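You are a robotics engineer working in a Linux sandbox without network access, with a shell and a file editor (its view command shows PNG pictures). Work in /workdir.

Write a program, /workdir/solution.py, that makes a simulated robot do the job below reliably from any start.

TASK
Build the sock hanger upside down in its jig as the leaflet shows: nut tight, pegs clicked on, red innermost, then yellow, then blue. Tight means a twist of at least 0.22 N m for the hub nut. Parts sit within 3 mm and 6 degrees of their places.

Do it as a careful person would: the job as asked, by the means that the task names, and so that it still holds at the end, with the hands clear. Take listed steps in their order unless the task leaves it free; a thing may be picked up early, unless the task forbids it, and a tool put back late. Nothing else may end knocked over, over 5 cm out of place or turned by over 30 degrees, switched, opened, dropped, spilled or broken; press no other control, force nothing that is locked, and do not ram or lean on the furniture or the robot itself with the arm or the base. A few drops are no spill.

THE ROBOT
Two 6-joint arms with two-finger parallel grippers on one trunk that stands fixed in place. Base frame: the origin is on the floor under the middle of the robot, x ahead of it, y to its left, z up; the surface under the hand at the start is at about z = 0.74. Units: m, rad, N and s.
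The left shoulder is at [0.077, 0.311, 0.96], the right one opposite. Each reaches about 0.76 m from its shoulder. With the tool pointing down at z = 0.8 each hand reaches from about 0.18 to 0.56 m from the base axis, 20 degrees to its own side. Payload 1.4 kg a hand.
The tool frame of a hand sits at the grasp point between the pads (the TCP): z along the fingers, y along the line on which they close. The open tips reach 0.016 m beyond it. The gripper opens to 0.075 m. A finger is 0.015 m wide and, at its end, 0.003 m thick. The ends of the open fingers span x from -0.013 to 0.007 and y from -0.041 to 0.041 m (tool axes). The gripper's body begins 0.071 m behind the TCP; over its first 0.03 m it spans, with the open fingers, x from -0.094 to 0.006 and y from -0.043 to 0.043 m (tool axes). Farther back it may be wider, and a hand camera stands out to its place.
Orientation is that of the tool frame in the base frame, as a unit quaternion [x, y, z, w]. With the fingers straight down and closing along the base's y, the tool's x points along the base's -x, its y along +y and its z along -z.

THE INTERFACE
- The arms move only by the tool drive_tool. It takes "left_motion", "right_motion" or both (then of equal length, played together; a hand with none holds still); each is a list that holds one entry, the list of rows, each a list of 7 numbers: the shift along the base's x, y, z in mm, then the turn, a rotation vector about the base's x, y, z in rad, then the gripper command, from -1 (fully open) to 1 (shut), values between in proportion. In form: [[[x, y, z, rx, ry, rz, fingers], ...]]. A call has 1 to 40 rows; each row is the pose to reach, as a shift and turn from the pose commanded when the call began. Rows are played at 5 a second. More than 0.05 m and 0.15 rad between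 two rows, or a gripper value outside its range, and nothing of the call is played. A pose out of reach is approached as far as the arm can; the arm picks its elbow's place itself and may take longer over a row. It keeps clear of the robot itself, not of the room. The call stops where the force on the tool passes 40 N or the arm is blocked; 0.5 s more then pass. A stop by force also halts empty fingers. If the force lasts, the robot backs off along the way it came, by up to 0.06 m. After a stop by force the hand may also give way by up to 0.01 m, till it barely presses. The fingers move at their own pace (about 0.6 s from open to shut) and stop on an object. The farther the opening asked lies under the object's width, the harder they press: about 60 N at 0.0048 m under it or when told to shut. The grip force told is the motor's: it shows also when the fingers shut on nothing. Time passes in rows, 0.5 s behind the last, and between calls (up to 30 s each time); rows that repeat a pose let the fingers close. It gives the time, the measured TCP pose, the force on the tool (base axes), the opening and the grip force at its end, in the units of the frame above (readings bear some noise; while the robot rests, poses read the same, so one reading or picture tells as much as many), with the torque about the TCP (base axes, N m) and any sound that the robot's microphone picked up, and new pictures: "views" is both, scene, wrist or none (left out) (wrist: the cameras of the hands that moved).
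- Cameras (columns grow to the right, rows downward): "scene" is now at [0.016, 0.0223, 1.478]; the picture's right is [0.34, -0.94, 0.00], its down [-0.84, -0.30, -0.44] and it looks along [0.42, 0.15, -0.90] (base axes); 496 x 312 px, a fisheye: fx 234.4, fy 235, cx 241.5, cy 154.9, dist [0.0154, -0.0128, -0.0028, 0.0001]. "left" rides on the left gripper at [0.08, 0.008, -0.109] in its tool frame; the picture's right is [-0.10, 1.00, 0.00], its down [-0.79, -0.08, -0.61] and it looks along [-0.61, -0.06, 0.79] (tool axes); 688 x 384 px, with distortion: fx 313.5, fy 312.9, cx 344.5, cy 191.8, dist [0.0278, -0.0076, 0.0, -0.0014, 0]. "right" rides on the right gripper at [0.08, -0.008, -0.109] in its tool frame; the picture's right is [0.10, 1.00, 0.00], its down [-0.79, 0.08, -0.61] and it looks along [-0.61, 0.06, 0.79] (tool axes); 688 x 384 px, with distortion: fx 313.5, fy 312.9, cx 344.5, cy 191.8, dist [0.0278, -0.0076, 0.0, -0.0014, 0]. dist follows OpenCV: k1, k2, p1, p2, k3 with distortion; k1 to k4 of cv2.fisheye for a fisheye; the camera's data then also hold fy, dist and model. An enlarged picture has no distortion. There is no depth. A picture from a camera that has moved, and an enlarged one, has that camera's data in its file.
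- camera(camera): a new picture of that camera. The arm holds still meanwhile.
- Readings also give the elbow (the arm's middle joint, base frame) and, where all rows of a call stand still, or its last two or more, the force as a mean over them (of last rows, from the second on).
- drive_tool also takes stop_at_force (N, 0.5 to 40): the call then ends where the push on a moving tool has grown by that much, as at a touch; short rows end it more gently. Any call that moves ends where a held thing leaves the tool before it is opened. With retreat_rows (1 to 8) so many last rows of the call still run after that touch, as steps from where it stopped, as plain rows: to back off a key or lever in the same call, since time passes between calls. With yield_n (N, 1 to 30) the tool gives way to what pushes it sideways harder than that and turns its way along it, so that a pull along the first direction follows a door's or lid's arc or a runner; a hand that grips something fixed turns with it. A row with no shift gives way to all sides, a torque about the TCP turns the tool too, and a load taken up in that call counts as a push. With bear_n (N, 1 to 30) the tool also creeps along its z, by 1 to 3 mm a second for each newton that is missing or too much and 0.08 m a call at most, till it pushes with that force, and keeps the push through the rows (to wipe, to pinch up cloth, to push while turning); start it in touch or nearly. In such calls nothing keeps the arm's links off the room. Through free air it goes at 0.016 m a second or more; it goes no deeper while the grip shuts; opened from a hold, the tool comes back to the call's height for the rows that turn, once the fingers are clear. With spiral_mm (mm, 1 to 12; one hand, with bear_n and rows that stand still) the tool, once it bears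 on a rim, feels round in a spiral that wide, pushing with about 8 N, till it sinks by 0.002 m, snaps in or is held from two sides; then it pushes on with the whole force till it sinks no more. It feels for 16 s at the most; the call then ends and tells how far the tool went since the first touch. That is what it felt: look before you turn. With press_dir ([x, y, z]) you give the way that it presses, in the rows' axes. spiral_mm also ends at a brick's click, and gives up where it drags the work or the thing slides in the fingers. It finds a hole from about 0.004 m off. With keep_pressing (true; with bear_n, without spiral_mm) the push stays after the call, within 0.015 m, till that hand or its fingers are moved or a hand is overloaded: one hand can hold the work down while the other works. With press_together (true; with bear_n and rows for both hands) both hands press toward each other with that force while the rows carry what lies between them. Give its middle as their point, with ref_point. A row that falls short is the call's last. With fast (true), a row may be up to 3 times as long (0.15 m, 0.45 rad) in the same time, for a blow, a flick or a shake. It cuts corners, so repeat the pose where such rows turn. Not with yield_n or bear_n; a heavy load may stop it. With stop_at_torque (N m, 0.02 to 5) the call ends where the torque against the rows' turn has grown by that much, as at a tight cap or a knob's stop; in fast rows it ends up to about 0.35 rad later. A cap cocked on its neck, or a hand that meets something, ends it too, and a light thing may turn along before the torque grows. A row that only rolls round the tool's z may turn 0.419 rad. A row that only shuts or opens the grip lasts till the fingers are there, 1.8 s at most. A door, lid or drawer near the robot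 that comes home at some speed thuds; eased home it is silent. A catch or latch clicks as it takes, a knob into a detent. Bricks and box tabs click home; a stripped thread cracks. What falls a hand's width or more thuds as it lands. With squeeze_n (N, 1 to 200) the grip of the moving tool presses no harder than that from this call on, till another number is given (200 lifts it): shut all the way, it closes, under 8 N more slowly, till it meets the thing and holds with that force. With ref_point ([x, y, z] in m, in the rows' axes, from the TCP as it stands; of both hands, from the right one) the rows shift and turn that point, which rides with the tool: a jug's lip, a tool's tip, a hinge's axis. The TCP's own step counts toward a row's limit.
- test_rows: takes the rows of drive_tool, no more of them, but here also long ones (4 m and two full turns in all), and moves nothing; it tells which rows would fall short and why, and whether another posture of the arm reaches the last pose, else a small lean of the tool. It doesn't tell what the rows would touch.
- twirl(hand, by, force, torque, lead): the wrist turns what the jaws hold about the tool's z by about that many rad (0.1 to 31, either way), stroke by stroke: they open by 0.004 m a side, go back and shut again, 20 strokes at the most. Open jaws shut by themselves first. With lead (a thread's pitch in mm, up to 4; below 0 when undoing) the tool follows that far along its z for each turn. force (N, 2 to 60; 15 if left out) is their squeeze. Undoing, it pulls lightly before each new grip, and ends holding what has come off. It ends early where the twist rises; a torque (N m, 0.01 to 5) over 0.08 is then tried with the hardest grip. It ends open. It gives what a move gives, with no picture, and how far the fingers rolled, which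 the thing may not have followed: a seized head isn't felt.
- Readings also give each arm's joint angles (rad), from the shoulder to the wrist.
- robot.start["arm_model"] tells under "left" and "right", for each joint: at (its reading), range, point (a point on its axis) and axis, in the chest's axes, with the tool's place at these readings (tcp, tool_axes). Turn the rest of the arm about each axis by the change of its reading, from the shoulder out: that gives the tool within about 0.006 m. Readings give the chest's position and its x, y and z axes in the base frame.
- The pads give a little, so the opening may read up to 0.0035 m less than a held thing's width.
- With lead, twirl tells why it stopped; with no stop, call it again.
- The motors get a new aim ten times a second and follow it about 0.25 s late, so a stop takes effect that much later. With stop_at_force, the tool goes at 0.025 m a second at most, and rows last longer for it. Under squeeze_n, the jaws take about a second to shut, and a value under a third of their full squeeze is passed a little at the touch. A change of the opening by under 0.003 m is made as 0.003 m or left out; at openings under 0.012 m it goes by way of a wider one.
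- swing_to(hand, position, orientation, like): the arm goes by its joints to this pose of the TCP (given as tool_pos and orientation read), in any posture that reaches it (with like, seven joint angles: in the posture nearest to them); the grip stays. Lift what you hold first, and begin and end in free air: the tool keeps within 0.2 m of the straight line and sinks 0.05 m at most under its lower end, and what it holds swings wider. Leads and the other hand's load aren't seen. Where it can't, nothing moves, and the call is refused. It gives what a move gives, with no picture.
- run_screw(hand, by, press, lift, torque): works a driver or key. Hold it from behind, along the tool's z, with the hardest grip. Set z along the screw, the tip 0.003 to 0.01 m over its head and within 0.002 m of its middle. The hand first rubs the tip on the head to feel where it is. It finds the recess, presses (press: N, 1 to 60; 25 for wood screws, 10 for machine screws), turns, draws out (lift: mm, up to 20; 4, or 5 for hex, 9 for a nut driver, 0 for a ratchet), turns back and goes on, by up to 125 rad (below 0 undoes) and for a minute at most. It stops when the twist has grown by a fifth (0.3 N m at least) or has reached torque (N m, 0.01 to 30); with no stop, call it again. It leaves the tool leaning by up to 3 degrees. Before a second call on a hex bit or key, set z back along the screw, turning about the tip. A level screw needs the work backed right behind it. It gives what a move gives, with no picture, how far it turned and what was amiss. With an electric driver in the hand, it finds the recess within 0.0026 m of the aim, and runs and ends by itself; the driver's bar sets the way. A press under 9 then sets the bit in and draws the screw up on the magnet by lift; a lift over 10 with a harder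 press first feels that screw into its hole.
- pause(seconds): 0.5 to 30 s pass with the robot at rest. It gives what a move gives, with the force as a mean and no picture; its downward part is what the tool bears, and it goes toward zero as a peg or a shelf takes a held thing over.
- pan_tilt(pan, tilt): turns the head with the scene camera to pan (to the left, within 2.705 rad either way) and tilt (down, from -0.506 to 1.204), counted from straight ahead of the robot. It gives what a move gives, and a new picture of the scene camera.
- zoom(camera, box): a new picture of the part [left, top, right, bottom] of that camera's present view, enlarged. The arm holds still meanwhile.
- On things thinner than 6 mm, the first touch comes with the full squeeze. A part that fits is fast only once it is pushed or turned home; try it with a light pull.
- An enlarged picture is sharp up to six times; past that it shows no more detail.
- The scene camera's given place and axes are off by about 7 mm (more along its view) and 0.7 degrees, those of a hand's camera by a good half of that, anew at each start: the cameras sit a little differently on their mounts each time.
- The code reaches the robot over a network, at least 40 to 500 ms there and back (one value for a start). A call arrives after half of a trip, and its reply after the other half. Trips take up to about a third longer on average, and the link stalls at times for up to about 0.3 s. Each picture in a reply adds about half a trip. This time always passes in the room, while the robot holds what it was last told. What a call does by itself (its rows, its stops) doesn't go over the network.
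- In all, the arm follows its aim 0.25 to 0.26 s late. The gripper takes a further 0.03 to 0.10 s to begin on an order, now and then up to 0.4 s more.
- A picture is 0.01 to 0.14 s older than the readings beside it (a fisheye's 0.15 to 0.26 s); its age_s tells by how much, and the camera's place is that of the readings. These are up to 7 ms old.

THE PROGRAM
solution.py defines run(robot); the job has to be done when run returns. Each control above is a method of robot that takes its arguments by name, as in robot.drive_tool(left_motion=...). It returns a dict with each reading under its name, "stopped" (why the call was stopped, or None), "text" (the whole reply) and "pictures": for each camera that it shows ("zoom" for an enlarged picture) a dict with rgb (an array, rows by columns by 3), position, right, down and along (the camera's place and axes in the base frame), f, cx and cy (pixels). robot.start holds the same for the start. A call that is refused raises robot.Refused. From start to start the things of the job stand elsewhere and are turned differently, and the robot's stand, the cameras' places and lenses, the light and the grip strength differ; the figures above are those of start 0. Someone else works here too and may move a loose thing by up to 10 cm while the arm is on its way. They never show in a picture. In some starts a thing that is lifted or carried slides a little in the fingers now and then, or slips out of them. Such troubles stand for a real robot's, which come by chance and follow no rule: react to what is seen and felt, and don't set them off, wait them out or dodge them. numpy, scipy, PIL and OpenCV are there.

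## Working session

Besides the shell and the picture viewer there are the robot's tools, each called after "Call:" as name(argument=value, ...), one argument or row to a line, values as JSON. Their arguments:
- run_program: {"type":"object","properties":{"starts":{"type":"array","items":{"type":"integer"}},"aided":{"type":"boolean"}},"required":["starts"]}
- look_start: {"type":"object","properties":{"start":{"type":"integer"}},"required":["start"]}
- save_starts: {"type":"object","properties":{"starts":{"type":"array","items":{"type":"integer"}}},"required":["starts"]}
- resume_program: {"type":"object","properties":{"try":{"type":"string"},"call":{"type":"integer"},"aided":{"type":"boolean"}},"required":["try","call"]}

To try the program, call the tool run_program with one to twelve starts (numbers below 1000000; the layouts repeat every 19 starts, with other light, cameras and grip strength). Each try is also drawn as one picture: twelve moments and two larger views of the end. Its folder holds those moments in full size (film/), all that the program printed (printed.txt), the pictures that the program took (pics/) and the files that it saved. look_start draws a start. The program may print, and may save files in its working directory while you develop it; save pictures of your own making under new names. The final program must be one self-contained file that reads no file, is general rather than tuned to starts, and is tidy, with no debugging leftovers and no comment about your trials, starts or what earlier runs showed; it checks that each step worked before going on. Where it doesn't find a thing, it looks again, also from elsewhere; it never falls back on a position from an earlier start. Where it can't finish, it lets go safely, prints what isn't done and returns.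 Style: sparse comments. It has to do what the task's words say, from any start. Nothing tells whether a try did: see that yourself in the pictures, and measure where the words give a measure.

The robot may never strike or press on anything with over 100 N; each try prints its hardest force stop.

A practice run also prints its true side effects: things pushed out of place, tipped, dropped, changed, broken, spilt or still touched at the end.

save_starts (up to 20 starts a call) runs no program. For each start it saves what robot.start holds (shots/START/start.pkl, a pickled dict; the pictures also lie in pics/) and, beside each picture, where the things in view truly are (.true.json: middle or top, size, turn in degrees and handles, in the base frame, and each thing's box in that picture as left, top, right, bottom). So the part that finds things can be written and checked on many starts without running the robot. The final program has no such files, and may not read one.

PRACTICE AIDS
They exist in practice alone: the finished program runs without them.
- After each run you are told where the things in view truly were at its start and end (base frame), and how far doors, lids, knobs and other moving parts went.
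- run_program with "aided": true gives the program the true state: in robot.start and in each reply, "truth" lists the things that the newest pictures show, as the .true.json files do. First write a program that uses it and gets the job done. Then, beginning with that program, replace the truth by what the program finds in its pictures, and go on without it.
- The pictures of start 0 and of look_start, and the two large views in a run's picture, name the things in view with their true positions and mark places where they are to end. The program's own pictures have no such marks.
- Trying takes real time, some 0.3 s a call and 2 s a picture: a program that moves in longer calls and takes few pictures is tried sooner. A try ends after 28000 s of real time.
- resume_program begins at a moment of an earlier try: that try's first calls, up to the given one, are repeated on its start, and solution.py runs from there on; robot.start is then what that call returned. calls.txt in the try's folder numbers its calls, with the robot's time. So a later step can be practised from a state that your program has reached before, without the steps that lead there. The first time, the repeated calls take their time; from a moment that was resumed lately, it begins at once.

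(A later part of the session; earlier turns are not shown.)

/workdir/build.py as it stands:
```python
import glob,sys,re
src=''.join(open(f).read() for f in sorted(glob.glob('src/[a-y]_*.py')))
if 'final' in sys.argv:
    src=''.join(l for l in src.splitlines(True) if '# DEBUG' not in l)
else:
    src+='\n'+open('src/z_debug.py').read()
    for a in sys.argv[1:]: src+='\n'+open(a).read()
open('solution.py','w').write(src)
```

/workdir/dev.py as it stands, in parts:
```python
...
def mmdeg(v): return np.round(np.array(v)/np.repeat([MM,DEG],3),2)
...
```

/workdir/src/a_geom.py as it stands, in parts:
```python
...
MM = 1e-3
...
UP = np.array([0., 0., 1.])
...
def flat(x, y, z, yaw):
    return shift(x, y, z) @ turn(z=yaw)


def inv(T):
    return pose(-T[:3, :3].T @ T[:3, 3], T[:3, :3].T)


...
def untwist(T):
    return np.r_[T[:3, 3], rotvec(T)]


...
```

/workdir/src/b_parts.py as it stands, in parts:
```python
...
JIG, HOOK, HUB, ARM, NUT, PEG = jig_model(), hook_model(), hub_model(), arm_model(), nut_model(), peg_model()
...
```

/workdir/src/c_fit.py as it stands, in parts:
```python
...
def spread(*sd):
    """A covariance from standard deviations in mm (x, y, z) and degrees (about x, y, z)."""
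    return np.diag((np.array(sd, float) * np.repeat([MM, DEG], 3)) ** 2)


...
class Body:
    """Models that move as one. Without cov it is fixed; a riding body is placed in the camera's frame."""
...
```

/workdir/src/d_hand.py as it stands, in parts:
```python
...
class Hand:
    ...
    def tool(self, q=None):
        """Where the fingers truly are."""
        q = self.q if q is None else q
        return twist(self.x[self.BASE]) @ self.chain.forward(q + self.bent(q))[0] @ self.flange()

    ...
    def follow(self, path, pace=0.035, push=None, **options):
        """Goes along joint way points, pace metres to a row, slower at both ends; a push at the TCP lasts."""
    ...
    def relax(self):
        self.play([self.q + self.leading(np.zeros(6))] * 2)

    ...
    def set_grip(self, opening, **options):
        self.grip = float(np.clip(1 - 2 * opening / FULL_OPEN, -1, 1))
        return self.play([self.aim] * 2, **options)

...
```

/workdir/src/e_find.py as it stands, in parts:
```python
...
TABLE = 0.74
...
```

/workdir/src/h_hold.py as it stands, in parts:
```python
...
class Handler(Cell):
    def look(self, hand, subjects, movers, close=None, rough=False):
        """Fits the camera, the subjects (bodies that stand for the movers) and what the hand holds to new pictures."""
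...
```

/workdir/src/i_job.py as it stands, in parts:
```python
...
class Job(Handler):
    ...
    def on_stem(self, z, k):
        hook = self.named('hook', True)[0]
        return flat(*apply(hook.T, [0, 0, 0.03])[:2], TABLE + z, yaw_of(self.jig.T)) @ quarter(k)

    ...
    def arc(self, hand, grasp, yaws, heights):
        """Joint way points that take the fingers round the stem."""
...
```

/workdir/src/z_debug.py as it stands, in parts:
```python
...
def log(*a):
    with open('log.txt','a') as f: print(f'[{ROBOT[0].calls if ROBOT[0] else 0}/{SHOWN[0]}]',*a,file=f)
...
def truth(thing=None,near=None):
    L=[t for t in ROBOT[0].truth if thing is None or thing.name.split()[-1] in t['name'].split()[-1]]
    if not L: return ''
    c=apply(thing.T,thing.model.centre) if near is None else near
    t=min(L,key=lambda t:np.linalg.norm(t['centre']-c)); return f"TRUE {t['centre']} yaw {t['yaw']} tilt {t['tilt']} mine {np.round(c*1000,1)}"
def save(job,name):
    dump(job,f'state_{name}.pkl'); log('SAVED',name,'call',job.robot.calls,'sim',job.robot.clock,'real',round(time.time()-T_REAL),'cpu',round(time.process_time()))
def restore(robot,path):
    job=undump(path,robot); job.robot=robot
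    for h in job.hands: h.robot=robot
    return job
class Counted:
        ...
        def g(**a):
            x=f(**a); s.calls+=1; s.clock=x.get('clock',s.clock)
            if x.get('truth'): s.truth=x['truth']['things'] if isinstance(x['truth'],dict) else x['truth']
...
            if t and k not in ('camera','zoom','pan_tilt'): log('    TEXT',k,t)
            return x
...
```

```bash
cd /workdir; cat src/h_hold.py src/g_cell.py
```

```text
# ---------------------------------------------------------------- picking up and putting down

class Lost(Trouble):
    """A thing is not where it should be."""


def in_frame(cov, frame, T):
    """A covariance of the pose T, given along the axes of another frame."""
    return moved_spread(cov, inv(T) @ frame)


def draw_from(rng, cov, scale=1.0):
    return twist(scale * rng.multivariate_normal(np.zeros(6), cov))


def surprise(T, prior, cov):
    v = untwist(inv(prior) @ T)
    return v @ np.linalg.solve(cov, v)


def slipping(thing, mm, degrees):
    """How a held thing may have shifted: it slides along the pads, and a round one rolls between them."""
    cov = in_frame(spread(mm, 0.3, mm, 0.5, degrees, 0.5), shift(z=0.009), thing.in_hand)
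    return cov + spread(0, 0, 0, 0, 0, 2 * degrees * (thing.model in (HOOK, HUB)))


class Handler(Cell):
    def look(self, hand, subjects, movers, close=None, rough=False):
        """Fits the camera, the subjects (bodies that stand for the movers) and what the hand holds to new pictures."""
        pictures = [hand.picture()]
        expected, cov = hand.camera()[0], hand.camera_spread()
        if close is not None:
            pictures.append(hand.picture(apply(inv(expected), close), 2.6))
        bodies = subjects + [self.structure(*movers), self.fingers(hand, weight=0), self.others(hand.tool()[:3, 3], *movers)]
        held = self.find_held(hand, pictures, expected, bodies) if hand.held else None
        bodies += [held] if held else []
        best, rng, scores = None, np.random.default_rng(0), []
        for attempt in range(12):
            scale = min(1, 0.5 * max(0, attempt - 1))
            camera = expected @ draw_from(rng, cov, 1.5 * scale)
            for b in subjects:
                b.T = b.prior @ draw_from(rng, b.cov, scale)
                if rough:
                    self.slide_body(pictures[0], camera, bodies, b, 45)
            if rough or attempt:
                camera = fit(pictures[:1], camera, 2 * cov, bodies, (24, 18, 12, 9), expected)[0]
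            camera, seen_cov = fit(pictures, camera, cov, bodies, (10, 7, 5, 4, 3, 3), expected)
            shown = [b for b in bodies if b.seen > 15]
            scores.append(sum((b.match - 0.3) * b.seen for b in shown) - 0.3 * surprise(camera, expected, cov))
            if scores[-1] == max(scores):
                best = camera, seen_cov, [dict(vars(b)) for b in bodies]
            if all(b.match > 0.62 for b in shown) or sum(s > 0.97 * max(scores) for s in scores) > 2:
                break
        camera, seen_cov, states = best
        for b, state in zip(bodies, states):
            vars(b).update(state)
        log('  look', mmdeg(untwist(inv(expected) @ camera)), ' '.join(f'{b.match:.2f}/{b.seen:.0f}' for b in bodies if b.weight), attempt,  # DEBUG
            *[mmdeg(untwist(inv(b.prior) @ b.T)) for b in subjects])  # DEBUG
        for p in pictures: show(p, camera, bodies, 'look')  # DEBUG
        if all(b.match > 0.45 for b in bodies if b.seen > 15):
            hand.learn(camera, seen_cov)
        if held:
            log('    held', mmdeg(untwist(inv(hand.held.in_hand) @ hand.lens @ held.T)), 'sd', mmdeg(np.sqrt(np.diag(held.post))))  # DEBUG
            hand.held.in_hand = hand.lens @ held.T

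    def slide_body(self, picture, camera, bodies, body, span):
        """Shifts a body, level, to where its edges fit best."""
        centre = np.mean([apply(body.T @ T, m.centre) for m, T in body.parts], axis=0)
        ray = camera[:3, :3] @ apply(inv(camera @ slide(picture, camera, bodies, [body], span)), centre)
        body.T = pose(camera[:3, 3] + ray * (centre[2] - camera[2, 3]) / ray[2] - centre) @ body.T

    def find_held(self, hand, pictures, camera, bodies):
        """The held thing as a body that rides with the camera; it is searched for if it has slid."""
        thing = hand.held
        if hand.opening < thing.grasp.width / 2:
            hand.held = None
            raise Lost(f'the {thing.name} slipped out of the fingers')
        rng, found = np.random.default_rng(0), []
        for attempt in range(25):
            size = min(attempt, 6)
            body = Body(thing.model, inv(hand.lens) @ thing.in_hand, slipping(thing, 1 + 1.5 * size, 2 + 3 * size), rides=True)
            around = [body, self.fingers(hand, weight=0)]
            if attempt:
                body.T = body.prior @ draw_from(rng, body.cov, 0.7 * (attempt > 1))
                fit(pictures[:1], camera, np.eye(6), around, (30, 22, 16, 12, 9))
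            fit(pictures, camera, np.eye(6), around, (10, 7, 5, 4, 3))
            found.append(((body.match - 0.3) * body.seen, body))
            if body.match > 0.58:
                break
        body = max(found, key=lambda f: f[0])[1]
        if attempt: log('    slid?', attempt, round(body.match, 2), round(found[0][1].match, 2))  # DEBUG
        return body

    def find_loose(self, hand, thing, rough):
        """Looks at a thing from close by; a peg in a rack is found by way of its rack."""
        group = [t for t in self.things if thing.rack and thing.rack in (t, t.rack)] or [thing]
        centre = np.mean([apply(t.T, t.model.centre) for t in group], axis=0)
        frame = pose(np.r_[centre[:2], TABLE])
        doubt = spread(10, 10, 0.3, 0.2, 0.2, 3) if rough else spread(2, 2, 0.3, 0.2, 0.2, 2)
        body = Body([(t.model, inv(frame) @ t.T) for t in group], frame, doubt)
        self.look(hand, [body], group, rough=rough)
        if body.match < 0.45 or body.seen < 15:
            raise Lost(f'the {thing.name} is not where it was')
        for t in group:
            t.T = body.T @ inv(frame) @ t.T

    def move(self, hand, goal, pace=0.02):
        path = hand.line(goal)
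        if path is None:
            raise Trouble('a pose is out of reach')
        return hand.follow(path, pace)

    def pick(self, hand, thing, grasp, height):
        hand.grip = 1 - 2 * grasp.opening / FULL_OPEN
        self.go(hand, hand.solve(shift(z=height) @ thing.T @ grasp.T, slack=0))
        for rough in (True, False, False):
            self.find_loose(hand, thing, rough)
            hover = shift(z=height) @ thing.T @ grasp.T
            miss = untwist(inv(hover) @ hand.tool())
            log('  hover miss', mmdeg(miss))  # DEBUG
            if np.abs(miss[:3]).max() < 5 * MM and np.abs(miss[3:]).max() < 3 * DEG:
                break
            self.move(hand, hover)
        self.move(hand, thing.T @ grasp.T, 0.012)
        hand.align(np.eye(4), thing.T @ grasp.T, (1.2, 1.0, 1.2, 1.5, 1.5, 1.5), 6)
        log('  at grasp', mmdeg(untwist(inv(thing.T @ grasp.T) @ hand.tool())), hand.nudges)  # DEBUG
        self.find_loose(hand, thing, False)
        hand.set_grip(0)
        off = untwist(inv(hand.tool()) @ thing.T @ grasp.T) * [1, 0, 1, 0, 1, 0]
        log('  gripped', hand.opening / MM, mmdeg(off), 'moved', mmdeg(untwist(inv(thing.T @ grasp.T) @ hand.tool())))  # DEBUG
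        if abs(hand.opening + 1.5 * MM - grasp.width) > 3.5 * MM:
            hand.set_grip(grasp.opening)
            self.move(hand, shift(z=height) @ hand.tool())
            raise Lost(f'the {thing.name} was not caught')
        thing.grasp, thing.in_hand = grasp, twist(off) @ inv(grasp.T)
        hand.held, thing.T, thing.rack = thing, None, None
        self.move(hand, shift(z=height) @ hand.tool(), 0.015)

    def carry(self, hand, goal):
        q = hand.solve(goal @ inv(hand.held.in_hand), slack=0)
        if q is None:
            raise Trouble('a pose is out of reach')
        self.go(hand, q)

    def peephole(self, hand, hover, spot):
        """The nearest pose to the hovering one from which neither the hand nor its load hides the spot."""
        thing, room = hand.held, self.room()
        points = np.vstack([hand_skin(hand.opening), apply(thing.in_hand, SKINS[thing.model])])
        marks = spot + np.vstack([circle(5, 0, n=6), circle(5, -9, n=6)]) * MM
        for far, way, rise in product((0, 0.012, 0.024, 0.036, 0.05), np.arange(8) * np.pi / 4, (0, 0.02)):
            T = shift(far * np.cos(way), far * np.sin(way), rise) @ hover
            tool = T @ inv(thing.in_hand)
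            back = inv(tool @ hand.lens)
            X = apply(back, marks)
            placed = [(thing.model, back @ T)] + [(m, back @ tool @ offset) for m, offset in hand.parts()]
            if (np.abs(X[:, :2] / X[:, 2:]) < (0.9, 0.56)).all() and unhidden(X, placed).all() \
                    and room.depth(apply(tool, points), CLOSE) < 0 and hand.solve(tool, hand.q) is not None:
                return T
        return hover

    def aim_at(self, hand, goal, mouth, lift, gap, tolerance):
        """Holds the thing's mouth a gap over where it will engage, on the arc along which the shoulder lowers it."""
        target = shift(z=lift) @ goal @ pose(mouth)
        way = hand.sinking(target[:3, 3])[0]
        frame = pose(target[:3, 3] - gap * way, turn(*np.cross(UP, -unit(way)))[:3, :3] @ goal[:3, :3])
        point = hand.held.in_hand @ pose(mouth, goal[:3, :3].T @ frame[:3, :3])
        before = untwist(inv(frame) @ hand.tool() @ point)
        if np.linalg.norm(before[:2]) > 8 * MM:
            self.move(hand, shift(z=0.008) @ frame @ inv(point), 0.012)
        if np.linalg.norm(before[:3]) > 5 * MM:
            self.move(hand, frame @ inv(point), 0.01)
        hand.align(point, frame, tolerance)
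        log('  aim', mmdeg(before), '->', mmdeg(untwist(inv(frame) @ hand.tool() @ point)), hand.nudges)  # DEBUG
        return np.abs(before / np.repeat([MM, DEG], 3) / tolerance).max()

    def offset(self, hand, goal):
        return untwist(inv(goal) @ hand.tool() @ hand.held.in_hand)

    def height(self, hand, goal, mouth):
        return apply(hand.tool() @ hand.held.in_hand, mouth)[2] - apply(goal, mouth)[2]

    def sink(self, hand, goal, mouth, height):
        """Lowers the held thing by the shoulder alone till its mouth is so high over the goal, or meets something."""
        q = hand.q.copy()
        q[1] += hand.sinking(apply(hand.tool() @ hand.held.in_hand, mouth))[1] * (self.height(hand, goal, mouth) - height)
        rest, push = hand.leading(np.zeros(6)), hand.leading(np.eye(6)[1])
        first = hand.q + rest + 0.8 * (push - rest)
        hand.play([first + (q + push - first) * k / 4 for k in (0, 1, 2, 3, 4, 4)])
        log('  sunk', mmdeg(self.offset(hand, goal)), hand.force)  # DEBUG

    def press(self, hand, goal, mouth, height, force):
        hand.push(shift(z=height) @ goal @ inv(hand.held.in_hand), apply(goal, mouth), -force * UP)
        log('  pressed', force, mmdeg(self.offset(hand, goal)), hand.force)  # DEBUG
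        return self.height(hand, goal, mouth)

    def release(self, hand, height):
        thing = hand.held
        hand.relax()
        thing.T, hand.held = hand.tool() @ thing.in_hand, None
        hand.set_grip(thing.grasp.opening)
        self.move(hand, shift(z=height) @ hand.tool(), 0.015)
        return thing


# ---------------------------------------------------------------- the work cell

class Thing:
    def __init__(self, kind, T, rack=None):
        self.kind, self.model, self.name = kind, kind.model, kind.name
        self.T, self.rack = T, rack
        self.fixed = kind.name == 'jig'
        self.grasp = self.in_hand = self.doubt = None

    def solids(self):
        return [apply(self.T, s) for s in self.model.solids]


def looking(eye, target, roll):
    along = unit(target - eye)
    right = unit(np.cross(UP, along))
    return pose(eye, np.c_[right, np.cross(along, right), along]) @ turn(z=roll)


class Cell:
    def __init__(self, robot):
        self.robot = robot
        self.hands = [Hand(robot, side) for side in ('left', 'right')]
        self.things, self.jig, self.board = [], None, []
        self.scene_fix = np.eye(4)

    def room(self, *without):
        return Room([s for t in self.things if t not in without and t.T is not None for s in t.solids()] + self.board + TRUNK)

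    def scene_pictures(self, pan=0.0):
        whole = Picture(self.robot.pan_tilt(pan=pan, tilt=1.05)['pictures']['scene'])
        pictures = []
        for y in (0.55, 0.18, -0.18, -0.55):
            centre = whole.project(apply(inv(whole.told), [0.47, y, TABLE]))[0]
            centre = np.clip(centre, 70, [whole.w - 70, whole.h - 70]).astype(int).tolist()
            corners = [centre[0] - 70, centre[1] - 70, centre[0] + 70, centre[1] + 70]
            pictures.append(Picture(self.robot.zoom(camera='scene', box=corners)['pictures']['zoom']))
        return pictures

    def first_survey(self, pictures):
        survey = Survey(pictures, pictures[0].told)
        foot = survey.board()
        found = survey.find({'jig': 1})
        if not found:
            raise Trouble('the jig was not found')
        jig = Body(JIG, found[0][1], spread(50, 50, 0.1, 0.05, 0.05, 10))
        survey.bodies = []
        self.scene_fix = survey.register(jig)
        survey.explain(jig.parts, jig.T)
        self.jig = Thing(KINDS['jig'], flat(*jig.T[:2, 3], TABLE, wrap(yaw_of(jig.T), np.pi)))
        self.things = [self.jig]
        if foot is not None:
            along = unit(foot[1] - foot[0])
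            back = np.cross(UP, along) * np.sign(np.cross(UP, along)[0])
            ends = apply(self.scene_fix, foot + np.outer([-0.005, 0.005], along))
            self.board = [np.array([e + d * back + h * UP for e in ends
                                    for d, h in ((0, 0), (0.08, 0.33), (0.2, 0.33), (0.2, 0))])]
        for kind, T in survey.find({'rack': 2}):
            rack = Thing(kind, T)
            self.things.append(rack)
            for place in RACK_PLACES:
                colour = survey.peg_colour(T @ place)
                if colour:
                    self.things.append(Thing(KINDS[colour + ' peg'], T @ place, rack))
        self.things += [Thing(kind, T) for kind, T in survey.find({'hook': 1, 'hub': 1, 'nut': 1, 'arm': 4})]

    def go(self, hand, q, room=None):
        points = hand_skin(max(hand.opening, 0.01))
        if hand.held:
            points = np.vstack([points, apply(hand.held.in_hand, SKINS[hand.held.model])])
        path = (room or self.room(hand.held)).route(hand, q, points)
        if path is None:
            raise Trouble('no clear way was found')
        return hand.follow(path)

    def structure(self, *without):
        return Body([(t.model, t.T) for t in self.things if t.fixed and t not in without], np.eye(4))

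    def fingers(self, hand, **options):
        return Body(hand.parts(), inv(hand.lens), rides=True, **options)

    def others(self, near, *without):
        """What may hide a part of the view."""
        return Body([(t.model, t.T) for t in self.things if not t.fixed and t not in without and t.T is not None
                     and np.linalg.norm(t.T[:2, 3] - near[:2]) < 0.25], np.eye(4), weight=0)

    def viewpoints(self, hand, count):
        """Joint poses, unlike each other, from which the hand's camera sees the jig."""
        room, points, options = self.room(), hand_skin(FULL_OPEN), []
        target = self.jig.T[:3, 3] + 0.06 * UP
        home = np.arctan2(*(hand.chain.points[0] - target)[1::-1])
        for far, side, rise, roll in product((0.28, 0.33), (0, -0.4, 0.4, -0.8, 0.8), (0.75, 0.55, 0.95), (0, -0.3, 0.3)):
            eye = apply(pose(target) @ turn(z=home + side) @ turn(y=-rise), [far, 0, 0])
            tool = looking(eye, target, roll) @ turn(x=-0.12) @ inv(hand.lens)
            q = hand.solve(tool, slack=0.1) if room.depth(apply(tool, points), WIDE) < -0.01 else None
            if q is not None and abs(q[4] - np.pi / 2) < 0.8:
                options.append(q)
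        chosen = options[:1]
        while 0 < len(chosen) < min(count, len(options)):
            chosen.append(max(options, key=lambda q: min(np.linalg.norm(q - c) for c in chosen)))
        return chosen

    def find_fingers(self, hand):
        """Measures where the camera sits on the hand."""
        cov = moved_spread(spread(4, 4, 4, 0.4, 0.4, 0.4), hand.lens)
        for opening, zoom in ((FULL_OPEN, 1.5), (0.02, 2.0)):
            hand.set_grip(opening)
            picture = hand.picture(apply(inv(hand.lens), [0, 0, -0.005]), zoom)
            body = Body(hand.parts()[:2], inv(hand.lens), cov, rides=True)
            if opening == FULL_OPEN:
                body.T = inv(slide(picture, np.eye(4), [body], [body], 30)) @ body.T
            for _ in range(2):
                fit([picture], np.eye(4), np.eye(6), [body])
            if body.match > 0.3:
                hand.lens, cov = inv(body.T), 3 * body.post
            log('  fingers', hand.lens[:3, 3] / MM, rotvec(inv(hand.told_lens) @ hand.lens) / DEG, round(body.match, 2))  # DEBUG
            show(picture, np.eye(4), [body], 'fingers')  # DEBUG
        hand.set_grip(FULL_OPEN)

    def sight_jig(self, hand):
        """Corrects the hand's calibration by a view of the jig."""
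        picture, jig = hand.picture(), self.structure()
        bodies = [jig, self.fingers(hand, weight=0), self.others(self.jig.T[:3, 3])]
        expected, cov = hand.camera()[0], hand.camera_spread()
        rng = np.random.default_rng(0)
        for attempt in range(14):
            camera = expected @ twist(rng.multivariate_normal(np.zeros(6), cov) * min(attempt, 1.5))
            camera = camera @ slide(picture, camera, bodies, [jig], 70)
            camera = fit([picture], camera, 4 * cov, bodies, (40, 30, 22, 16, 12, 8), expected)[0]
            camera, seen_cov = fit([picture], camera, cov, bodies, (7, 5, 4, 3, 3), expected)
            if jig.match > 0.62:
                break
        log('  jig', mmdeg(untwist(inv(expected) @ camera)), round(jig.match, 2), round(jig.seen), attempt)  # DEBUG
        show(picture, camera, bodies, 'jig')  # DEBUG
        if jig.match > 0.62:
            hand.learn(camera, seen_cov)
        return jig.match > 0.62

    def calibrate(self, hand):
        good = 0
        for q in self.viewpoints(hand, 8):
            self.go(hand, q)
            good += self.sight_jig(hand)
            if good == 4:
                break
        if good < 2:
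            raise Trouble(f'the {hand.side} hand could not make out the jig')
```

```bash
cd /workdir; cat src/f_plan.py src/z_debug.py src/c_fit.py
```

```text
# ---------------------------------------------------------------- keeping clear

CELL = 2 * MM
MAP_CORNER, MAP_SHAPE = np.array([-0.1, -0.9]), (550, 900)
SNUG, CLOSE, WIDE = 2.5 * MM, 8 * MM, 17 * MM
TRUNK = [s * MM for s in (box(-90, 155, -420, 420, 700, 872), box(-90, 95, -80, 80, 700, 1600),
                          box(-90, 115, 245, 355, 700, 1010), box(-90, 115, -355, -245, 700, 1010))]
JOINT_LEVERS = np.array([.45, .45, .35, .28, .25, .22])


def skin(solids, spacing):
    """Points spread over the surfaces of convex solids."""
    points = []
    for solid in solids:
        for a, b, c in solid[ConvexHull(solid).simplices]:
            n = 1 + int(2 * max(np.linalg.norm(b - a), np.linalg.norm(c - a), np.linalg.norm(c - b)) / spacing)
            u, v = np.array([(i, j) for i in range(n + 1) for j in range(n + 1 - i)]).T / n
            points.append(a + np.outer(u, b - a) + np.outer(v, c - a))
    points = np.vstack([np.vstack(solids)] + points)
    return points[np.unique(np.round(points / spacing), axis=0, return_index=True)[1]]


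FINGER_SKIN = {s: skin(m.solids, 5 * MM) for s, m in FINGERS.items()}
PALM_SKIN = skin(PALM.solids + [s * MM for s in (box(66, 96, -22, 22, -126, -94), box(0, 80, -14, 14, -140, -112),
                                                 lathe([(42, -140), (42, -215)], -44, 0, 12))], 14 * MM)


def hand_skin(opening):
    return np.vstack([FINGER_SKIN[s] + [0, s * opening / 2, 0] for s in (1, -1)] + [PALM_SKIN])


def raise_heights(heights, solid):
    planes = ConvexHull(solid).equations
    low = np.clip(((solid.min(0)[:2] - MAP_CORNER) / CELL).astype(int), 0, MAP_SHAPE)
    high = np.clip(((solid.max(0)[:2] - MAP_CORNER) / CELL).astype(int) + 2, 0, MAP_SHAPE)
    window = heights[low[0]:high[0], low[1]:high[1]]
    cells = (np.moveaxis(np.indices(window.shape), 0, 2) + low) * CELL + MAP_CORNER
    nz = np.where(np.abs(planes[:, 2]) < 1e-4, 1e-4, planes[:, 2])
    z = -(cells @ planes[:, :2].T + planes[:, 3] - 0.5 * CELL * np.hypot(planes[:, 0], planes[:, 1])) / nz
    top, bottom = z[..., nz > 0].min(2), z[..., nz < 0].max(2)
    np.maximum(window, np.where(top > bottom, np.minimum(top, solid[:, 2].max()), 0), out=window)


class Room:
    """The height of whatever stands at each spot of the table."""

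    def __init__(self, solids):
        heights = np.full(MAP_SHAPE, TABLE)
        for solid in solids:
            raise_heights(heights, solid)
        self.maps = {}
        for margin, over in ((SNUG, 0.8 * MM), (CLOSE, CLOSE), (WIDE, 1.3 * WIDE)):
            disc = cv2.getStructuringElement(cv2.MORPH_ELLIPSE, (2 * int(round(margin / CELL)) + 1,) * 2)
            self.maps[margin] = cv2.dilate(heights.astype(np.float32), disc) + over

    def depth(self, points, margin):
        """How far the points would have to rise to keep the margin."""
        i, j = np.clip(((points[:, :2] - MAP_CORNER) / CELL + 0.5).astype(int), 0, np.array(MAP_SHAPE) - 1).T
        return (self.maps[margin][i, j] - points[:, 2]).max()

    def route(self, hand, goal, points):
        """Joint way points to the goal on which the points, riding on the tool, stay clear; or None."""
        start = hand.q
        fixed = inv(hand.chain.forward(goal + hand.bent(goal))[0]) @ inv(twist(hand.x[hand.BASE])) @ hand.tool(goal)
        base, bend = twist(hand.x[hand.BASE]), hand.bent(goal)

        def clear(q, margin):
            T = base @ hand.chain.forward(q + bend)[0] @ fixed
            return self.depth(apply(T, points), margin) < 0

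        def passable(path):
            for a, b in zip(path, path[1:]):
                n = 2 + int(np.linalg.norm((b - a) * JOINT_LEVERS) / 0.008)
                for q in a + np.outer(np.random.default_rng(0).permutation(n) + 0.5, b - a) / n:
                    ends = min(np.linalg.norm((q - e) * JOINT_LEVERS) for e in (start, goal))
                    if not clear(q, WIDE if ends > 0.05 else CLOSE if ends > 0.015 else SNUG):
                        return False
            return True

        def raised(q, by):
            T, J = hand.chain.jacobian(q)
            change = np.linalg.solve(J.T @ (J * np.repeat([1, 0.02], 3)[:, None]) + 0.003 * np.eye(6), J[2] * by)
            return np.clip(q + change, hand.chain.low + 0.05, hand.chain.high - 0.05)

        lifts = (0, 0.03, 0.06, 0.1, 0.15, 0.22)
        paths = [[start, raised(start, a), raised(goal, b), goal] for a in lifts for b in lifts]
        rng = np.random.default_rng(1)
        for _ in range(300):
            via = raised(start + (goal - start) * rng.uniform(0.2, 0.8) + rng.normal(0, 0.2, 6), rng.uniform(0, 0.2))
            if hand.chain.slack(via) > 0.04:
                paths.append([start, raised(start, rng.uniform(0, 0.1)), via, raised(goal, rng.uniform(0, 0.1)), goal])
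        paths.sort(key=lambda p: np.linalg.norm(np.diff(p, axis=0) * JOINT_LEVERS, axis=1).sum() + 0.1 * len(p))
        return next((p[1:] for p in paths if passable(p)), None)


# ---------------------------------------------------------------- ways to hold the parts

class Grasp:
    """The tool's pose in a part's frame. The pads close along `across`, centred on `at` (mm), `depth` mm from the tips."""

    def __init__(self, at, across, way, width, depth, spare=14, cost=0.0):
        y, z = unit(across), unit(way)
        self.T = pose(np.array(at) * MM + z * (depth - 16) * MM, np.c_[np.cross(y, z), y, z])
        self.width, self.cost = width * MM, cost
        self.opening = min(FULL_OPEN, (width + spare) * MM)

    def fits(self, model):
        return all(model.distance(apply(self.T, hand_skin(w))).min() > 0.7 * MM for w in (self.width + 3 * MM, self.opening))


def fan(at, bearing, width, depth, tilts, spare=14, cost=0.0):
    """Grasps that lean about a level closing line."""
    across = np.array([np.cos(bearing * DEG), np.sin(bearing * DEG), 0])
    return [Grasp(at, across, apply(turn(*across * tilt * DEG), -UP), width, depth, spare, cost + (tilt / 50) ** 2)
            for tilt in tilts]


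TILTS = np.arange(-60, 61, 7.5)
GRASPS = {
    HOOK: [g for a, side in product(np.arange(-60, 61, 15), (0, 180))
           for g in fan((0, 0, 21), a + side, 8, 6, np.arange(-90, 91, 7.5), spare=16, cost=(a * DEG) ** 2)],
    HUB: fan((0, 0, 10), 45, 64, 4.5, TILTS),
    NUT: fan((0, 0, 13.5), 0, 32, 6, TILTS, spare=18),
    ARM: [g for (x, cost), side in product(((-38, 0), (-10, 0.2), (20, 0.6), (45, 1.0)), (90, -90))
          for g in fan((x, 0, 8), side, 14, 3, TILTS, cost=cost)],
    PEG: fan((0, 0, 55), 0, 14, 8, TILTS) + fan((0, 0, 56), 90, 12, 8, TILTS, cost=0.3)}
SYMMETRY = {HOOK: 1, HUB: 4, NUT: 24, ARM: 1, PEG: 2}
GRASPS = {model: [g for g in grasps if g.fits(model)] for model, grasps in GRASPS.items()}
SKINS = {model: skin(model.solids, 4 * MM) for model in GRASPS}


def alike(model, T):
    return [T @ turn(z=-2 * np.pi * k / SYMMETRY[model]) for k in range(SYMMETRY[model])]


def station(hand, room, T, grasp, model, rise):
    """Whether the hand can work with the part at T: returns a cost and the height of a clear approach, or None."""
    tool = T @ grasp.T
    empty = hand_skin(grasp.opening)
    if tool[2, 2] > -0.3 or room.depth(apply(tool, empty), SNUG) > 0:
        return None
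    q = hand.solve(tool, slack=0.06)
    if q is None:
        return None
    loaded = np.vstack([apply(tool, empty), apply(T, SKINS[model])])
    height = max(rise, room.depth(loaded, CLOSE) + 0.012)
    above = hand.solve(shift(z=height) @ tool, q, slack=0.03) if height < 0.14 else None
    if above is None:
        return None
    slack = min(hand.chain.slack(q), hand.chain.slack(above) + 0.03)
    upper = apply(tool, empty[empty[:, 2] < -0.02])
    tight = room.depth(upper, CLOSE) > 0, room.depth(upper, WIDE) > 0
    return 0.12 / (slack + 0.05) + 0.8 * tight[0] + 0.2 * tight[1], height
import pickle,json,time,os
np.set_printoptions(precision=2, suppress=True, linewidth=200)
def mmdeg(v): return np.round(np.array(v)/np.repeat([MM,DEG],3),2)
SHOWN=[0]; ROBOT=[None]; T_REAL=time.time()
def overlay(picture,camera,bodies):
    im=picture.rgb[:,:,::-1].copy()
    ws=[b.weight for b in bodies]
    for b in bodies: b.weight=1
    for b,e,w in zip(bodies,edge_points(picture,camera,bodies),ws):
        b.weight=w
        if not len(e): continue
        M=b.in_camera(camera); d=e[:,3:6]*e[:,6:]*.25
        for p,q in zip(picture.project(apply(M,e[:,:3]-d)),picture.project(apply(M,e[:,:3]+d))):
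            cv2.line(im,tuple((p*16).astype(int)),tuple((q*16).astype(int)),(0,255,0) if b.cov is not None else (255,0,255) if w else (200,200,0),1,cv2.LINE_AA,4)
    return im
def _ids():
    ids={id(m):k for k,m in dict(JIG=JIG,HOOK=HOOK,HUB=HUB,ARM=ARM,NUT=NUT,PEG=PEG,RACK=RACK,PALM=PALM).items()}
    ids.update({id(m):f'F{k}' for k,m in FINGERS.items()})
    ids.update({id(k):'K'+n for n,k in KINDS.items()})
    return ids
def dump(o,path):
    ids=_ids()
    class P(pickle.Pickler):
        def persistent_id(s,o):
            if isinstance(o,type) and globals().get(o.__name__) is o and o.__module__==Job.__module__: return 'C'+o.__name__
            if isinstance(o,Counted): return 'ROBOT0'
            if isinstance(o,Picture): return 'P%d'%getattr(o,'index',-1)
            if isinstance(o,dict) and 'pictures' in o: return 'D%f'%o.get('clock',0)
            return ids.get(id(o))
    with open(path,'wb') as f: P(f).dump(o)
def undump(path,robot=None,pic=lambda k:k):
    class U(pickle.Unpickler):
        def persistent_load(s,k):
            if k=='ROBOT0': return robot
            if k in globals(): return globals()[k]
            return KINDS[k[1:]] if k[0]=='K' else FINGERS[int(k[1:])] if k[0]=='F' else pic(int(k[1:])) if k[0]=='P' else {'clock':float(k[1:])} if k[0]=='D' else globals()[k[1:]]
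    return U(open(path,'rb')).load()
def show(picture,camera,bodies,name):
    SHOWN[0]+=1
    os.makedirs('d',exist_ok=True)
    dump((picture,camera,bodies),f'd/{SHOWN[0]:03d}.pkl')
def log(*a):
    with open('log.txt','a') as f: print(f'[{ROBOT[0].calls if ROBOT[0] else 0}/{SHOWN[0]}]',*a,file=f)
def trace(hand,steps,options):
    with open('trace.txt','a') as f: print(json.dumps(dict(call=ROBOT[0].calls,side=hand.side,aims=np.round(steps[-4:],4).tolist(),n=len(steps),q0=hand.before.round(4).tolist(),q=hand.q.round(4).tolist(),f=hand.force.tolist(),tq=hand.reply[hand.side+'_wrist_torque'],grip=hand.grip,op=hand.opening,t=hand.reply['clock'],o=str(options),held=hand.held.name if hand.held else '',by=__import__('sys')._getframe(2).f_code.co_name)),file=f)
def truth(thing=None,near=None):
    L=[t for t in ROBOT[0].truth if thing is None or thing.name.split()[-1] in t['name'].split()[-1]]
    if not L: return ''
    c=apply(thing.T,thing.model.centre) if near is None else near
    t=min(L,key=lambda t:np.linalg.norm(t['centre']-c)); return f"TRUE {t['centre']} yaw {t['yaw']} tilt {t['tilt']} mine {np.round(c*1000,1)}"
def save(job,name):
    dump(job,f'state_{name}.pkl'); log('SAVED',name,'call',job.robot.calls,'sim',job.robot.clock,'real',round(time.time()-T_REAL),'cpu',round(time.process_time()))
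def restore(robot,path):
    job=undump(path,robot); job.robot=robot
    for h in job.hands: h.robot=robot
    return job
class Counted:
    def __init__(s,r,calls=0): s.r=r; s.calls=calls; s.start=r.start; s.Refused=r.Refused; s.truth=[]; s.clock=0; s.pics=0; ROBOT[0]=s
    def __getattr__(s,k):
        f=getattr(s.r,k)
        def g(**a):
            x=f(**a); s.calls+=1; s.clock=x.get('clock',s.clock)
            if x.get('truth'): s.truth=x['truth']['things'] if isinstance(x['truth'],dict) else x['truth']
            for p in x.get('pictures',{}).values(): p['index']=s.pics; s.pics+=1; open('npics','w').write(str(s.pics))
            t=[l for l in x.get('text','').split('\n') if l and not l.startswith(('clock','left_','right_','chest','head','left joints','right joints'))]
            if t and k not in ('camera','zoom','pan_tilt'): log('    TEXT',k,t)
            return x
        return g


# ---------------------------------------------------------------- fitting models to pictures

def spread(*sd):
    """A covariance from standard deviations in mm (x, y, z) and degrees (about x, y, z)."""
    return np.diag((np.array(sd, float) * np.repeat([MM, DEG], 3)) ** 2)


def adjoint(T):
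    R, (x, y, z) = T[:3, :3], T[:3, 3]
    return np.block([[R, np.array([[0, -z, y], [z, 0, -x], [-y, x, 0]]) @ R], [np.zeros((3, 3)), R]])


def moved_spread(cov, T):
    """The covariance of a pose error, restated from the frame T into its parent frame."""
    A = adjoint(T)
    return A @ cov @ A.T


class Body:
    """Models that move as one. Without cov it is fixed; a riding body is placed in the camera's frame."""

    def __init__(self, parts, T, cov=None, rides=False, weight=1.0):
        self.parts = parts if isinstance(parts, list) else [(parts, np.eye(4))]
        self.T, self.prior, self.cov, self.rides, self.weight = T, T, cov, rides, weight
        self.match = self.seen = 0.0

    def in_camera(self, camera):
        return self.T if self.rides else inv(camera) @ self.T


def unhidden(X, placed):
    """Which points (camera frame) no model hides."""
    free = np.ones(len(X), bool)
    ray, far = unit(X), np.linalg.norm(X, axis=1)
    for model, T in placed:
        c = apply(T, model.centre)
        near = free & (np.linalg.norm(np.cross(ray, c), axis=1) < model.radius) & (far > ray @ c - model.radius)
        if near.any():
            back = inv(T)
            free[near] = ~model.hides(back[:3, 3], apply(back, X[near]))
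    return free


def edge_points(picture, camera, bodies):
    """For each body the edge points in view: place and tangent in its own frame, and length."""
    placed = [(m, b.in_camera(camera) @ T) for b in bodies for m, T in b.parts]
    found = []
    for b in bodies:
        rows = [np.zeros((0, 7))]
        for m, T in b.parts if b.weight else ():
            M = b.in_camera(camera) @ T
            i = m.outline(inv(M)[:3, 3])
            X = apply(M, m.X[i])
            i = i[(X[:, 2] > 0.03) & picture.holds(picture.project(X), 3)]
            i = i[unhidden(apply(M, m.X[i]), placed)]
            rows.append(np.c_[apply(T, m.X[i]), m.tangent[i] @ T[:3, :3].T, m.length[i]])
        found.append(np.vstack(rows))
    return found


def project_edges(picture, M, rows):
    X = apply(M, rows[:, :3])
    uv = picture.project(X)
    along = (picture.project(X + 1e-4 * rows[:, 3:6] @ M[:3, :3].T) - uv) / 1e-4
    weight = np.minimum(1.5, np.linalg.norm(along, axis=1) * rows[:, 6] / 6)
    return X, uv, unit(along)[:, ::-1] * [-1, 1], weight


def fit(pictures, camera, camera_cov, bodies, reaches=(10, 7, 5, 4, 3, 3), expected=None):
    """Moves the camera and the free bodies so that their edges meet those in the pictures."""
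    free = [b for b in bodies if b.cov is not None]
    start = [camera if expected is None else expected] + [b.prior for b in free]
    prior = block_diag(*[np.linalg.inv(c) for c in [camera_cov] + [b.cov for b in free]])
    n = len(prior)
    for k, reach in enumerate(reaches):
        if k % 3 == 0:
            points = [edge_points(p, camera, bodies) for p in pictures]
        rows = [np.zeros((0, n + 4))]
        for picture, per_body in zip(pictures, points):
            px = max(3, int(reach * min(1, picture.f[0] / 600) ** 0.7))
            for j, (b, edges) in enumerate(zip(bodies, per_body)):
                if not len(edges):
                    continue
                M = b.in_camera(camera)
                X, uv, normal, length = project_edges(picture, M, edges)
                offset, sure = picture.nearest_edges(uv, normal, px)
                G = np.stack([((picture.project(X + 1e-5 * e) - uv) * normal).sum(1) for e in np.eye(3)], 1) / 1e-5
                J = np.zeros((len(X), n))
                if not b.rides:
                    J[:, :6] = -np.c_[G, np.cross(X, G)]
                if b.cov is not None:
                    at, G = 6 + 6 * free.index(b), G @ M[:3, :3]
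                    J[:, at:at + 6] = np.c_[G, np.cross(edges[:, :3], G)]
                rows.append(np.c_[J, offset, sure, length * picture.holds(uv, 2), np.full(len(X), j)])
        rows = np.vstack(rows)
        J, (offset, sure, length, owner) = rows[:, :n], rows[:, n:].T
        weight = sure * length * np.array([b.weight for b in bodies])[owner.astype(int)] / 2.5
        back = np.concatenate([untwist(inv(T) @ T0) for T, T0 in zip([camera] + [b.T for b in free], start)])
        x = np.zeros(n)
        for scale in reach * np.array([0.5, 0.35, 0.25, 0.2, 0.2]):
            w = weight / (1 + ((offset - J @ x) / scale) ** 2) ** 1.5
            info = (J.T * w) @ J + prior
            x = np.linalg.solve(info, (J.T * w) @ offset + prior @ back)
        camera = camera @ twist(x[:6])
        for i, b in enumerate(free):
            b.T = b.T @ twist(x[6 + 6 * i:12 + 6 * i])
    cov = np.linalg.inv(info)
    good = sure * length * np.exp(-((offset - J @ x) / 1.3) ** 2)
    for j, b in enumerate(bodies):
        b.seen = length[owner == j].sum()
        b.match = good[owner == j].sum() / max(b.seen, 1)
    for i, b in enumerate(free):
        b.post = cov[6 + 6 * i:12 + 6 * i, 6 + 6 * i:12 + 6 * i]
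    return camera, cov[:6, :6]


def slide(picture, camera, bodies, targets, span):
    """The turn of the camera that best lays the targets' edges on the picture's, within span pixels."""
    found = [project_edges(picture, b.in_camera(camera), e)
             for b, e in zip(bodies, edge_points(picture, camera, bodies)) if b in targets and len(e)]
    if not found:
        return np.eye(4)
    _, uv, normal, weight = (np.concatenate(c) for c in zip(*found))
    maps = np.pad(picture.oriented(), ((0, 0), (span + 2, span + 2), (span + 2, span + 2)), constant_values=0.15)
    way = np.round(np.arctan2(normal[:, 1], normal[:, 0]) / np.pi * 8).astype(int) % 8
    score = np.zeros((2 * span + 1,) * 2, np.float32)
    for (u, v), k, w in zip(np.round(uv).astype(int) + 2, way, weight):
        score += w * maps[k, v:v + 2 * span + 1, u:u + 2 * span + 1]
    grid = np.arange(-span, span + 1) / span
    score = cv2.GaussianBlur(score, (0, 0), 1.5) * (1 - 0.1 * (grid[:, None] ** 2 + grid ** 2))
    step = np.array(cv2.minMaxLoc(score)[3]) - span
    a, b = unit(picture.rays([uv.mean(0), uv.mean(0) + step]))
    return turn(*np.cross(b, a))
```

Call:
resume_program(
  try="021_start11",
  call=204,
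  aided=true,
)

```text
start 11: the program ran to its end; ended at 571 s after 65 calls; force stops 0; side effects: hanger nut is still touched; picture: runs/022_start11/film.png
truly, at the start (base frame, m): hanger hook middle [0.272, 0.231, 0.751], turned -15.0 degrees; hanger hub middle [0.268, -0.206, 0.747], turned 33.0 degrees; hanger arm middle [0.381, 0.5, 0.75], turned -154.0 degrees; hanger arm middle [0.499, -0.308, 0.75], turned 71.0 degrees; hanger arm middle [0.472, 0.264, 0.75], turned 163.0 degrees; hanger arm middle [0.558, -0.466, 0.75], turned 71.0 degrees; hub nut middle [0.277, 0.006, 0.75], turned 48.0 degrees; hanger peg middle [0.466, 0.152, 0.791], turned -43.0 degrees; hanger peg middle [0.398, -0.31, 0.791], turned -20.0 degrees; hanger peg middle [0.37, -0.254, 0.791], turned -20.0 degrees; hanger peg middle [0.406, 0.088, 0.791], turned -43.0 degrees; hanger peg middle [0.341, -0.337, 0.791], turned -20.0 degrees; hanger peg middle [0.403, 0.151, 0.791], turned -43.0 degrees; hanger peg middle [0.383, -0.352, 0.791], turned -20.0 degrees; hanger peg middle [0.373, 0.118, 0.791], turned -43.0 degrees; hanger peg middle [0.413, -0.269, 0.791], turned -20.0 degrees
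truly, at the end (base frame, m): hanger hub middle [0.406, -0.019, 0.83], turned -48.0 degrees; hanger arm middle [0.338, -0.078, 0.837], turned -140.0 degrees; hanger arm middle [0.475, 0.038, 0.837], turned 39.0 degrees; hanger arm middle [0.348, 0.049, 0.837], turned 130.0 degrees; hanger arm middle [0.464, -0.088, 0.837], turned -50.0 degrees; hub nut middle [0.406, -0.02, 0.853], turned -74.0 degrees; hanger peg middle [0.466, 0.152, 0.791], turned -43.0 degrees; hanger peg middle [0.398, -0.31, 0.791], turned -20.0 degrees; hanger peg middle [0.37, -0.254, 0.791], turned -20.0 degrees; hanger peg middle [0.406, 0.088, 0.791], turned -43.0 degrees; hanger peg middle [0.341, -0.337, 0.791], turned -20.0 degrees; hanger peg middle [0.403, 0.151, 0.791], turned -43.0 degrees; hanger peg middle [0.383, -0.352, 0.791], turned -20.0 degrees; hanger peg middle [0.373, 0.118, 0.791], turned -43.0 degrees; hanger peg middle [0.413, -0.269, 0.791], turned -20.0 degrees; hanger peg middle [0.356, -0.295, 0.791], turned -20.0 degrees
```

```bash
cd /workdir; ls runs | tail -3; cut -c1-230 runs/022_start11/log.txt; cat runs/022_start11/printed.txt | tail -5
```

```text
020_start11
021_start11
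022_start11
[204/0] NUT left 22.500000000000004 130.55731526385176 165.0
[206/0]   look [ 0.52 -1.01 -1.38  0.3   0.09  0.09] 0.84/129 0.67/441 0 [-0.59  0.04 -0.01 -0.    0.01 -0.04]
[206/1]   hover miss [ 3.79  3.28  0.75 -0.18  0.64 -0.13]
[208/1]   at grasp [-0.83 -0.13 -0.07  0.37  0.26 -0.03] 1
[209/1]   look [ 0.29 -0.75 -0.24  0.17  0.04  0.01] 0.88/131 0.75/355 0 [-0.03  0.1  -0.05  0.01  0.    0.03]
[210/2]   gripped 30.7 [-0.09 -0.   -0.39 -0.   -0.42  0.  ] moved [ 0.09  0.39  0.4   0.29  0.42 -0.  ]
[214/2]   look [-0.25  0.71 -0.7   0.23  0.02 -0.17] 0.68/62 0.63/1578 0.84/298 0 [ 0.68  0.88 -0.05 -0.05  0.03  0.  ]
[214/4]     held [ 0.1   0.24  0.17  0.38 -0.34  0.02] sd [0.04 0.15 0.15 0.27 0.17 0.47]
[221/4]   aim [ 7.99  3.16 36.77  0.87  0.21 -0.31] -> [-0.11 -0.01 -0.29 -0.26 -0.27 -0.92] 5
[223/4]   look [-0.07 -0.    0.35 -0.06  0.04 -0.05] 0.00/0 0.68/1210 0.82/400 0 [0. 0. 0. 0. 0. 0.]
[223/6]     held [-0.01 -0.07  0.03 -0.25 -0.02  0.02] sd [0.04 0.12 0.09 0.17 0.12 0.47]
[224/6]   aim [-0.16 -0.48 -0.31 -0.54 -0.26 -0.77] -> [-0.15 -0.03 -0.31 -0.37 -0.28 -0.96] 1
[225/6]   sunk [ 0.18  0.33  9.66 -0.1  -0.96 -1.09] [-2.1  2.7  1.4]
[226/6]   pressed 3 [-0.65  0.23  8.08 -0.07  0.01  0.  ] [ 8.9 -9.6  3.3]
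[226/6] SAVED nuton call 226 sim 448.7 real 292 cpu 9
[228/6] stroke 0 z 106.51003324060981 [-0.15  0.55 -2.38  0.1   0.41  0.15] lag [ -5.55  32.04  -1.51  12.44 -13.25 -17.85] [0.04, -0.15, 0.11] [-8.6  6.7  0.9]
[233/6]   look [ 0.18 -0.87  0.26 -0.17 -0.02  0.11] 0.81/451 0.57/1187 2 [ 0.    0.23 -0.97  0.19 -0.03 -0.2 ]
[233/8]   nut z 105.54503128555348 TRUE [0.406, -0.02, 0.856] yaw -11.0 tilt 0 mine [410.3 -13.1 855.5]
[235/8] stroke 1 z 104.97182402723526 [-0.39 -0.83 -0.41 -0.14  0.34 -0.13] lag [ -6.77  34.5   -1.26   8.66 -10.47 -13.44] [0.06, -0.06, 0.13] [-9.9  6.   1.2]
[240/8]   look [ 0.15 -0.57  0.19 -0.15  0.03  0.06] 0.80/450 0.54/1190 2 [-0.03  0.01  0.21  0.26 -0.08  0.26]
[240/10]   nut z 105.17819262607775 TRUE [0.406, -0.02, 0.855] yaw -163.0 tilt 0 mine [410.3 -13.3 855.2]
[242/10] stroke 2 z 104.60498536775953 [ 0.35 -0.74 -0.77 -0.05  0.15  0.09] lag [ -6.9   36.55  -4.24  15.54 -12.42 -18.63] [0.1, -0.01, 0.09] [-8.2  4.7  2.3]
[247/10]   look [ 0.   -0.77  0.18 -0.1   0.01  0.05] 0.78/452 0.57/1183 2 [-0.1   0.32 -0.14  0.19 -0.06  0.36]
[247/12]   nut z 104.46683540338553 TRUE [0.406, -0.02, 0.855] yaw 39.0 tilt 0 mine [410.2 -13.  854.5]
[249/12] stroke 3 z 103.89362814506731 [-0.19 -0.68 -0.23 -0.04  0.33 -0.09] lag [ -7.06  34.17   1.83   7.65 -11.85 -15.13] [0.04, -0.15, 0.13] [-9.3  4.8  1.2]
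[254/12]   look [-0.15 -0.38  0.17 -0.11  0.02 -0.03] 0.79/449 0.53/1201 2 [-0.19  0.02  0.39  0.16 -0.12  0.18]
[254/14]   nut z 104.28302992166572 TRUE [0.406, -0.02, 0.854] yaw -119.0 tilt 0 mine [410.1 -13.3 854.3]
[256/14] stroke 4 z 103.7098226633475 [-0.16 -0.66 -1.46 -0.05  0.25 -0.01] lag [ -7.31  36.55  -5.4   16.07 -11.99 -17.15] [0.07, -0.1, 0.12] [-9.9  6.5  0.5]
[261/14]   look [ 0.18 -0.69  0.47 -0.12  0.1   0.06] 0.80/447 0.56/1203 2 [-0.24  0.12 -0.25  0.27 -0.14  0.2 ]
[261/16]   nut z 103.46354848726047 TRUE [0.406, -0.02, 0.854] yaw 83.0 tilt 0 mine [410.1 -13.2 853.5]
[263/16] stroke 5 z 102.89034122894225 [ 0.13 -0.37 -1.4  -0.06  0.25  0.07] lag [ -5.82  35.33  -4.67  14.47 -12.31 -18.07] [0.08, -0.15, 0.07] [-9.6  5.7  0.9]
[268/16]   look [-0.25 -0.17  0.53 -0.    0.11 -0.06] 0.81/448 0.56/1187 2 [ 0.4   0.03 -0.19  0.2  -0.08  0.35]
[268/18]   nut z 102.70488199321103 TRUE [0.406, -0.02, 0.853] yaw -74.0 tilt 0 mine [410.7 -13.3 852.7]
[269/18] SAVED six call 269 sim 570.9 real 522 cpu 16
```

```bash
cd /workdir
cat > t/r.py <<'E'
def run(robot):
    j=restore(Counted(robot,269),'/workdir/runs/022_start11/state_six.pkl')
    h=j.active; nut=[t for t in j.things if t.name=='nut'][0]; g=nut.grasp
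    yaw,span=j.yaw,j.span
    xy=j.on_stem(0,0)[:2,3]
    z=nut.T[2,3]
    for k in range(10):
        z1=max(TABLE+.099,z-1.25*MM*span/6.28)
        n=1 if z>TABLE+.1003 else 5
        if n>1 and k: save(j,'near%d'%k)
        for i in range(n):
            a,b=yaw-span*i/n,yaw-span*(i+1)/n
            h.follow(j.arc(h,g,(a,b),(z,z1)),.03,push=-3*UP)
            log('stroke',k,i,mmdeg(untwist(inv(flat(*xy,z1,b))@h.tool()@inv(g.T))),'lag',(h.aim-h.q)*1000,h.reply[h.side+'_wrist_torque'],h.force,h.reply[h.side+'_finger_force'])
        h.relax(); h.held=None; h.set_grip(g.opening)
        h.follow(j.arc(h,g,(yaw-span,yaw),(z1,z1)),.03)
        b=Body(NUT,flat(*xy,z1,0),spread(1,1,3,2,2,1)); nut.T=b.T
        j.look(h,[b],[nut],b.T[:3,3]); nut.T=b.T; z=b.T[2,3]; log('  nut z',(z-TABLE)/MM,truth(nut))
        h.set_grip(0)
    save(j,'down')
E
python3 build.py t/r.py; grep -n "KINDS = " -A12 src/e_find.py
```

```text
30:KINDS = {k.name: k for k in [
31-    Kind('jig', JIG, ['wood'], [(0, 0, 180)]),
32-    Kind('rack', RACK, ['wood'] + PEG_COLOURS, [(0, 0, 180)], [(PEG, T) for T in RACK_PLACES]),
33-    Kind('hook', HOOK, ['teal'], [(-80, 0, 360), (80, 0, 360)]),
34-    Kind('hub', HUB, ['teal'], [(0, 0, 90), (180, 0, 90)]),
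35-    Kind('nut', NUT, ['teal'], [(0, 0, 1), (180, 0, 1)]),
36-    Kind('arm', ARM, ['white'], [(0, 0, 360), (90, 0, 360), (-90, 0, 360)]),
37-    *[Kind(c + ' peg', PEG, [c], [(0, 0, 180), (90, 0, 360)]) for c in PEG_COLOURS]]}
38-
39-
40-def from_above(pictures, camera, size=1.25 * MM):
41-    """One picture, as if looking straight down, out of several that were taken from one spot."""
42-    x0, x1, y0, y1 = REGION
```

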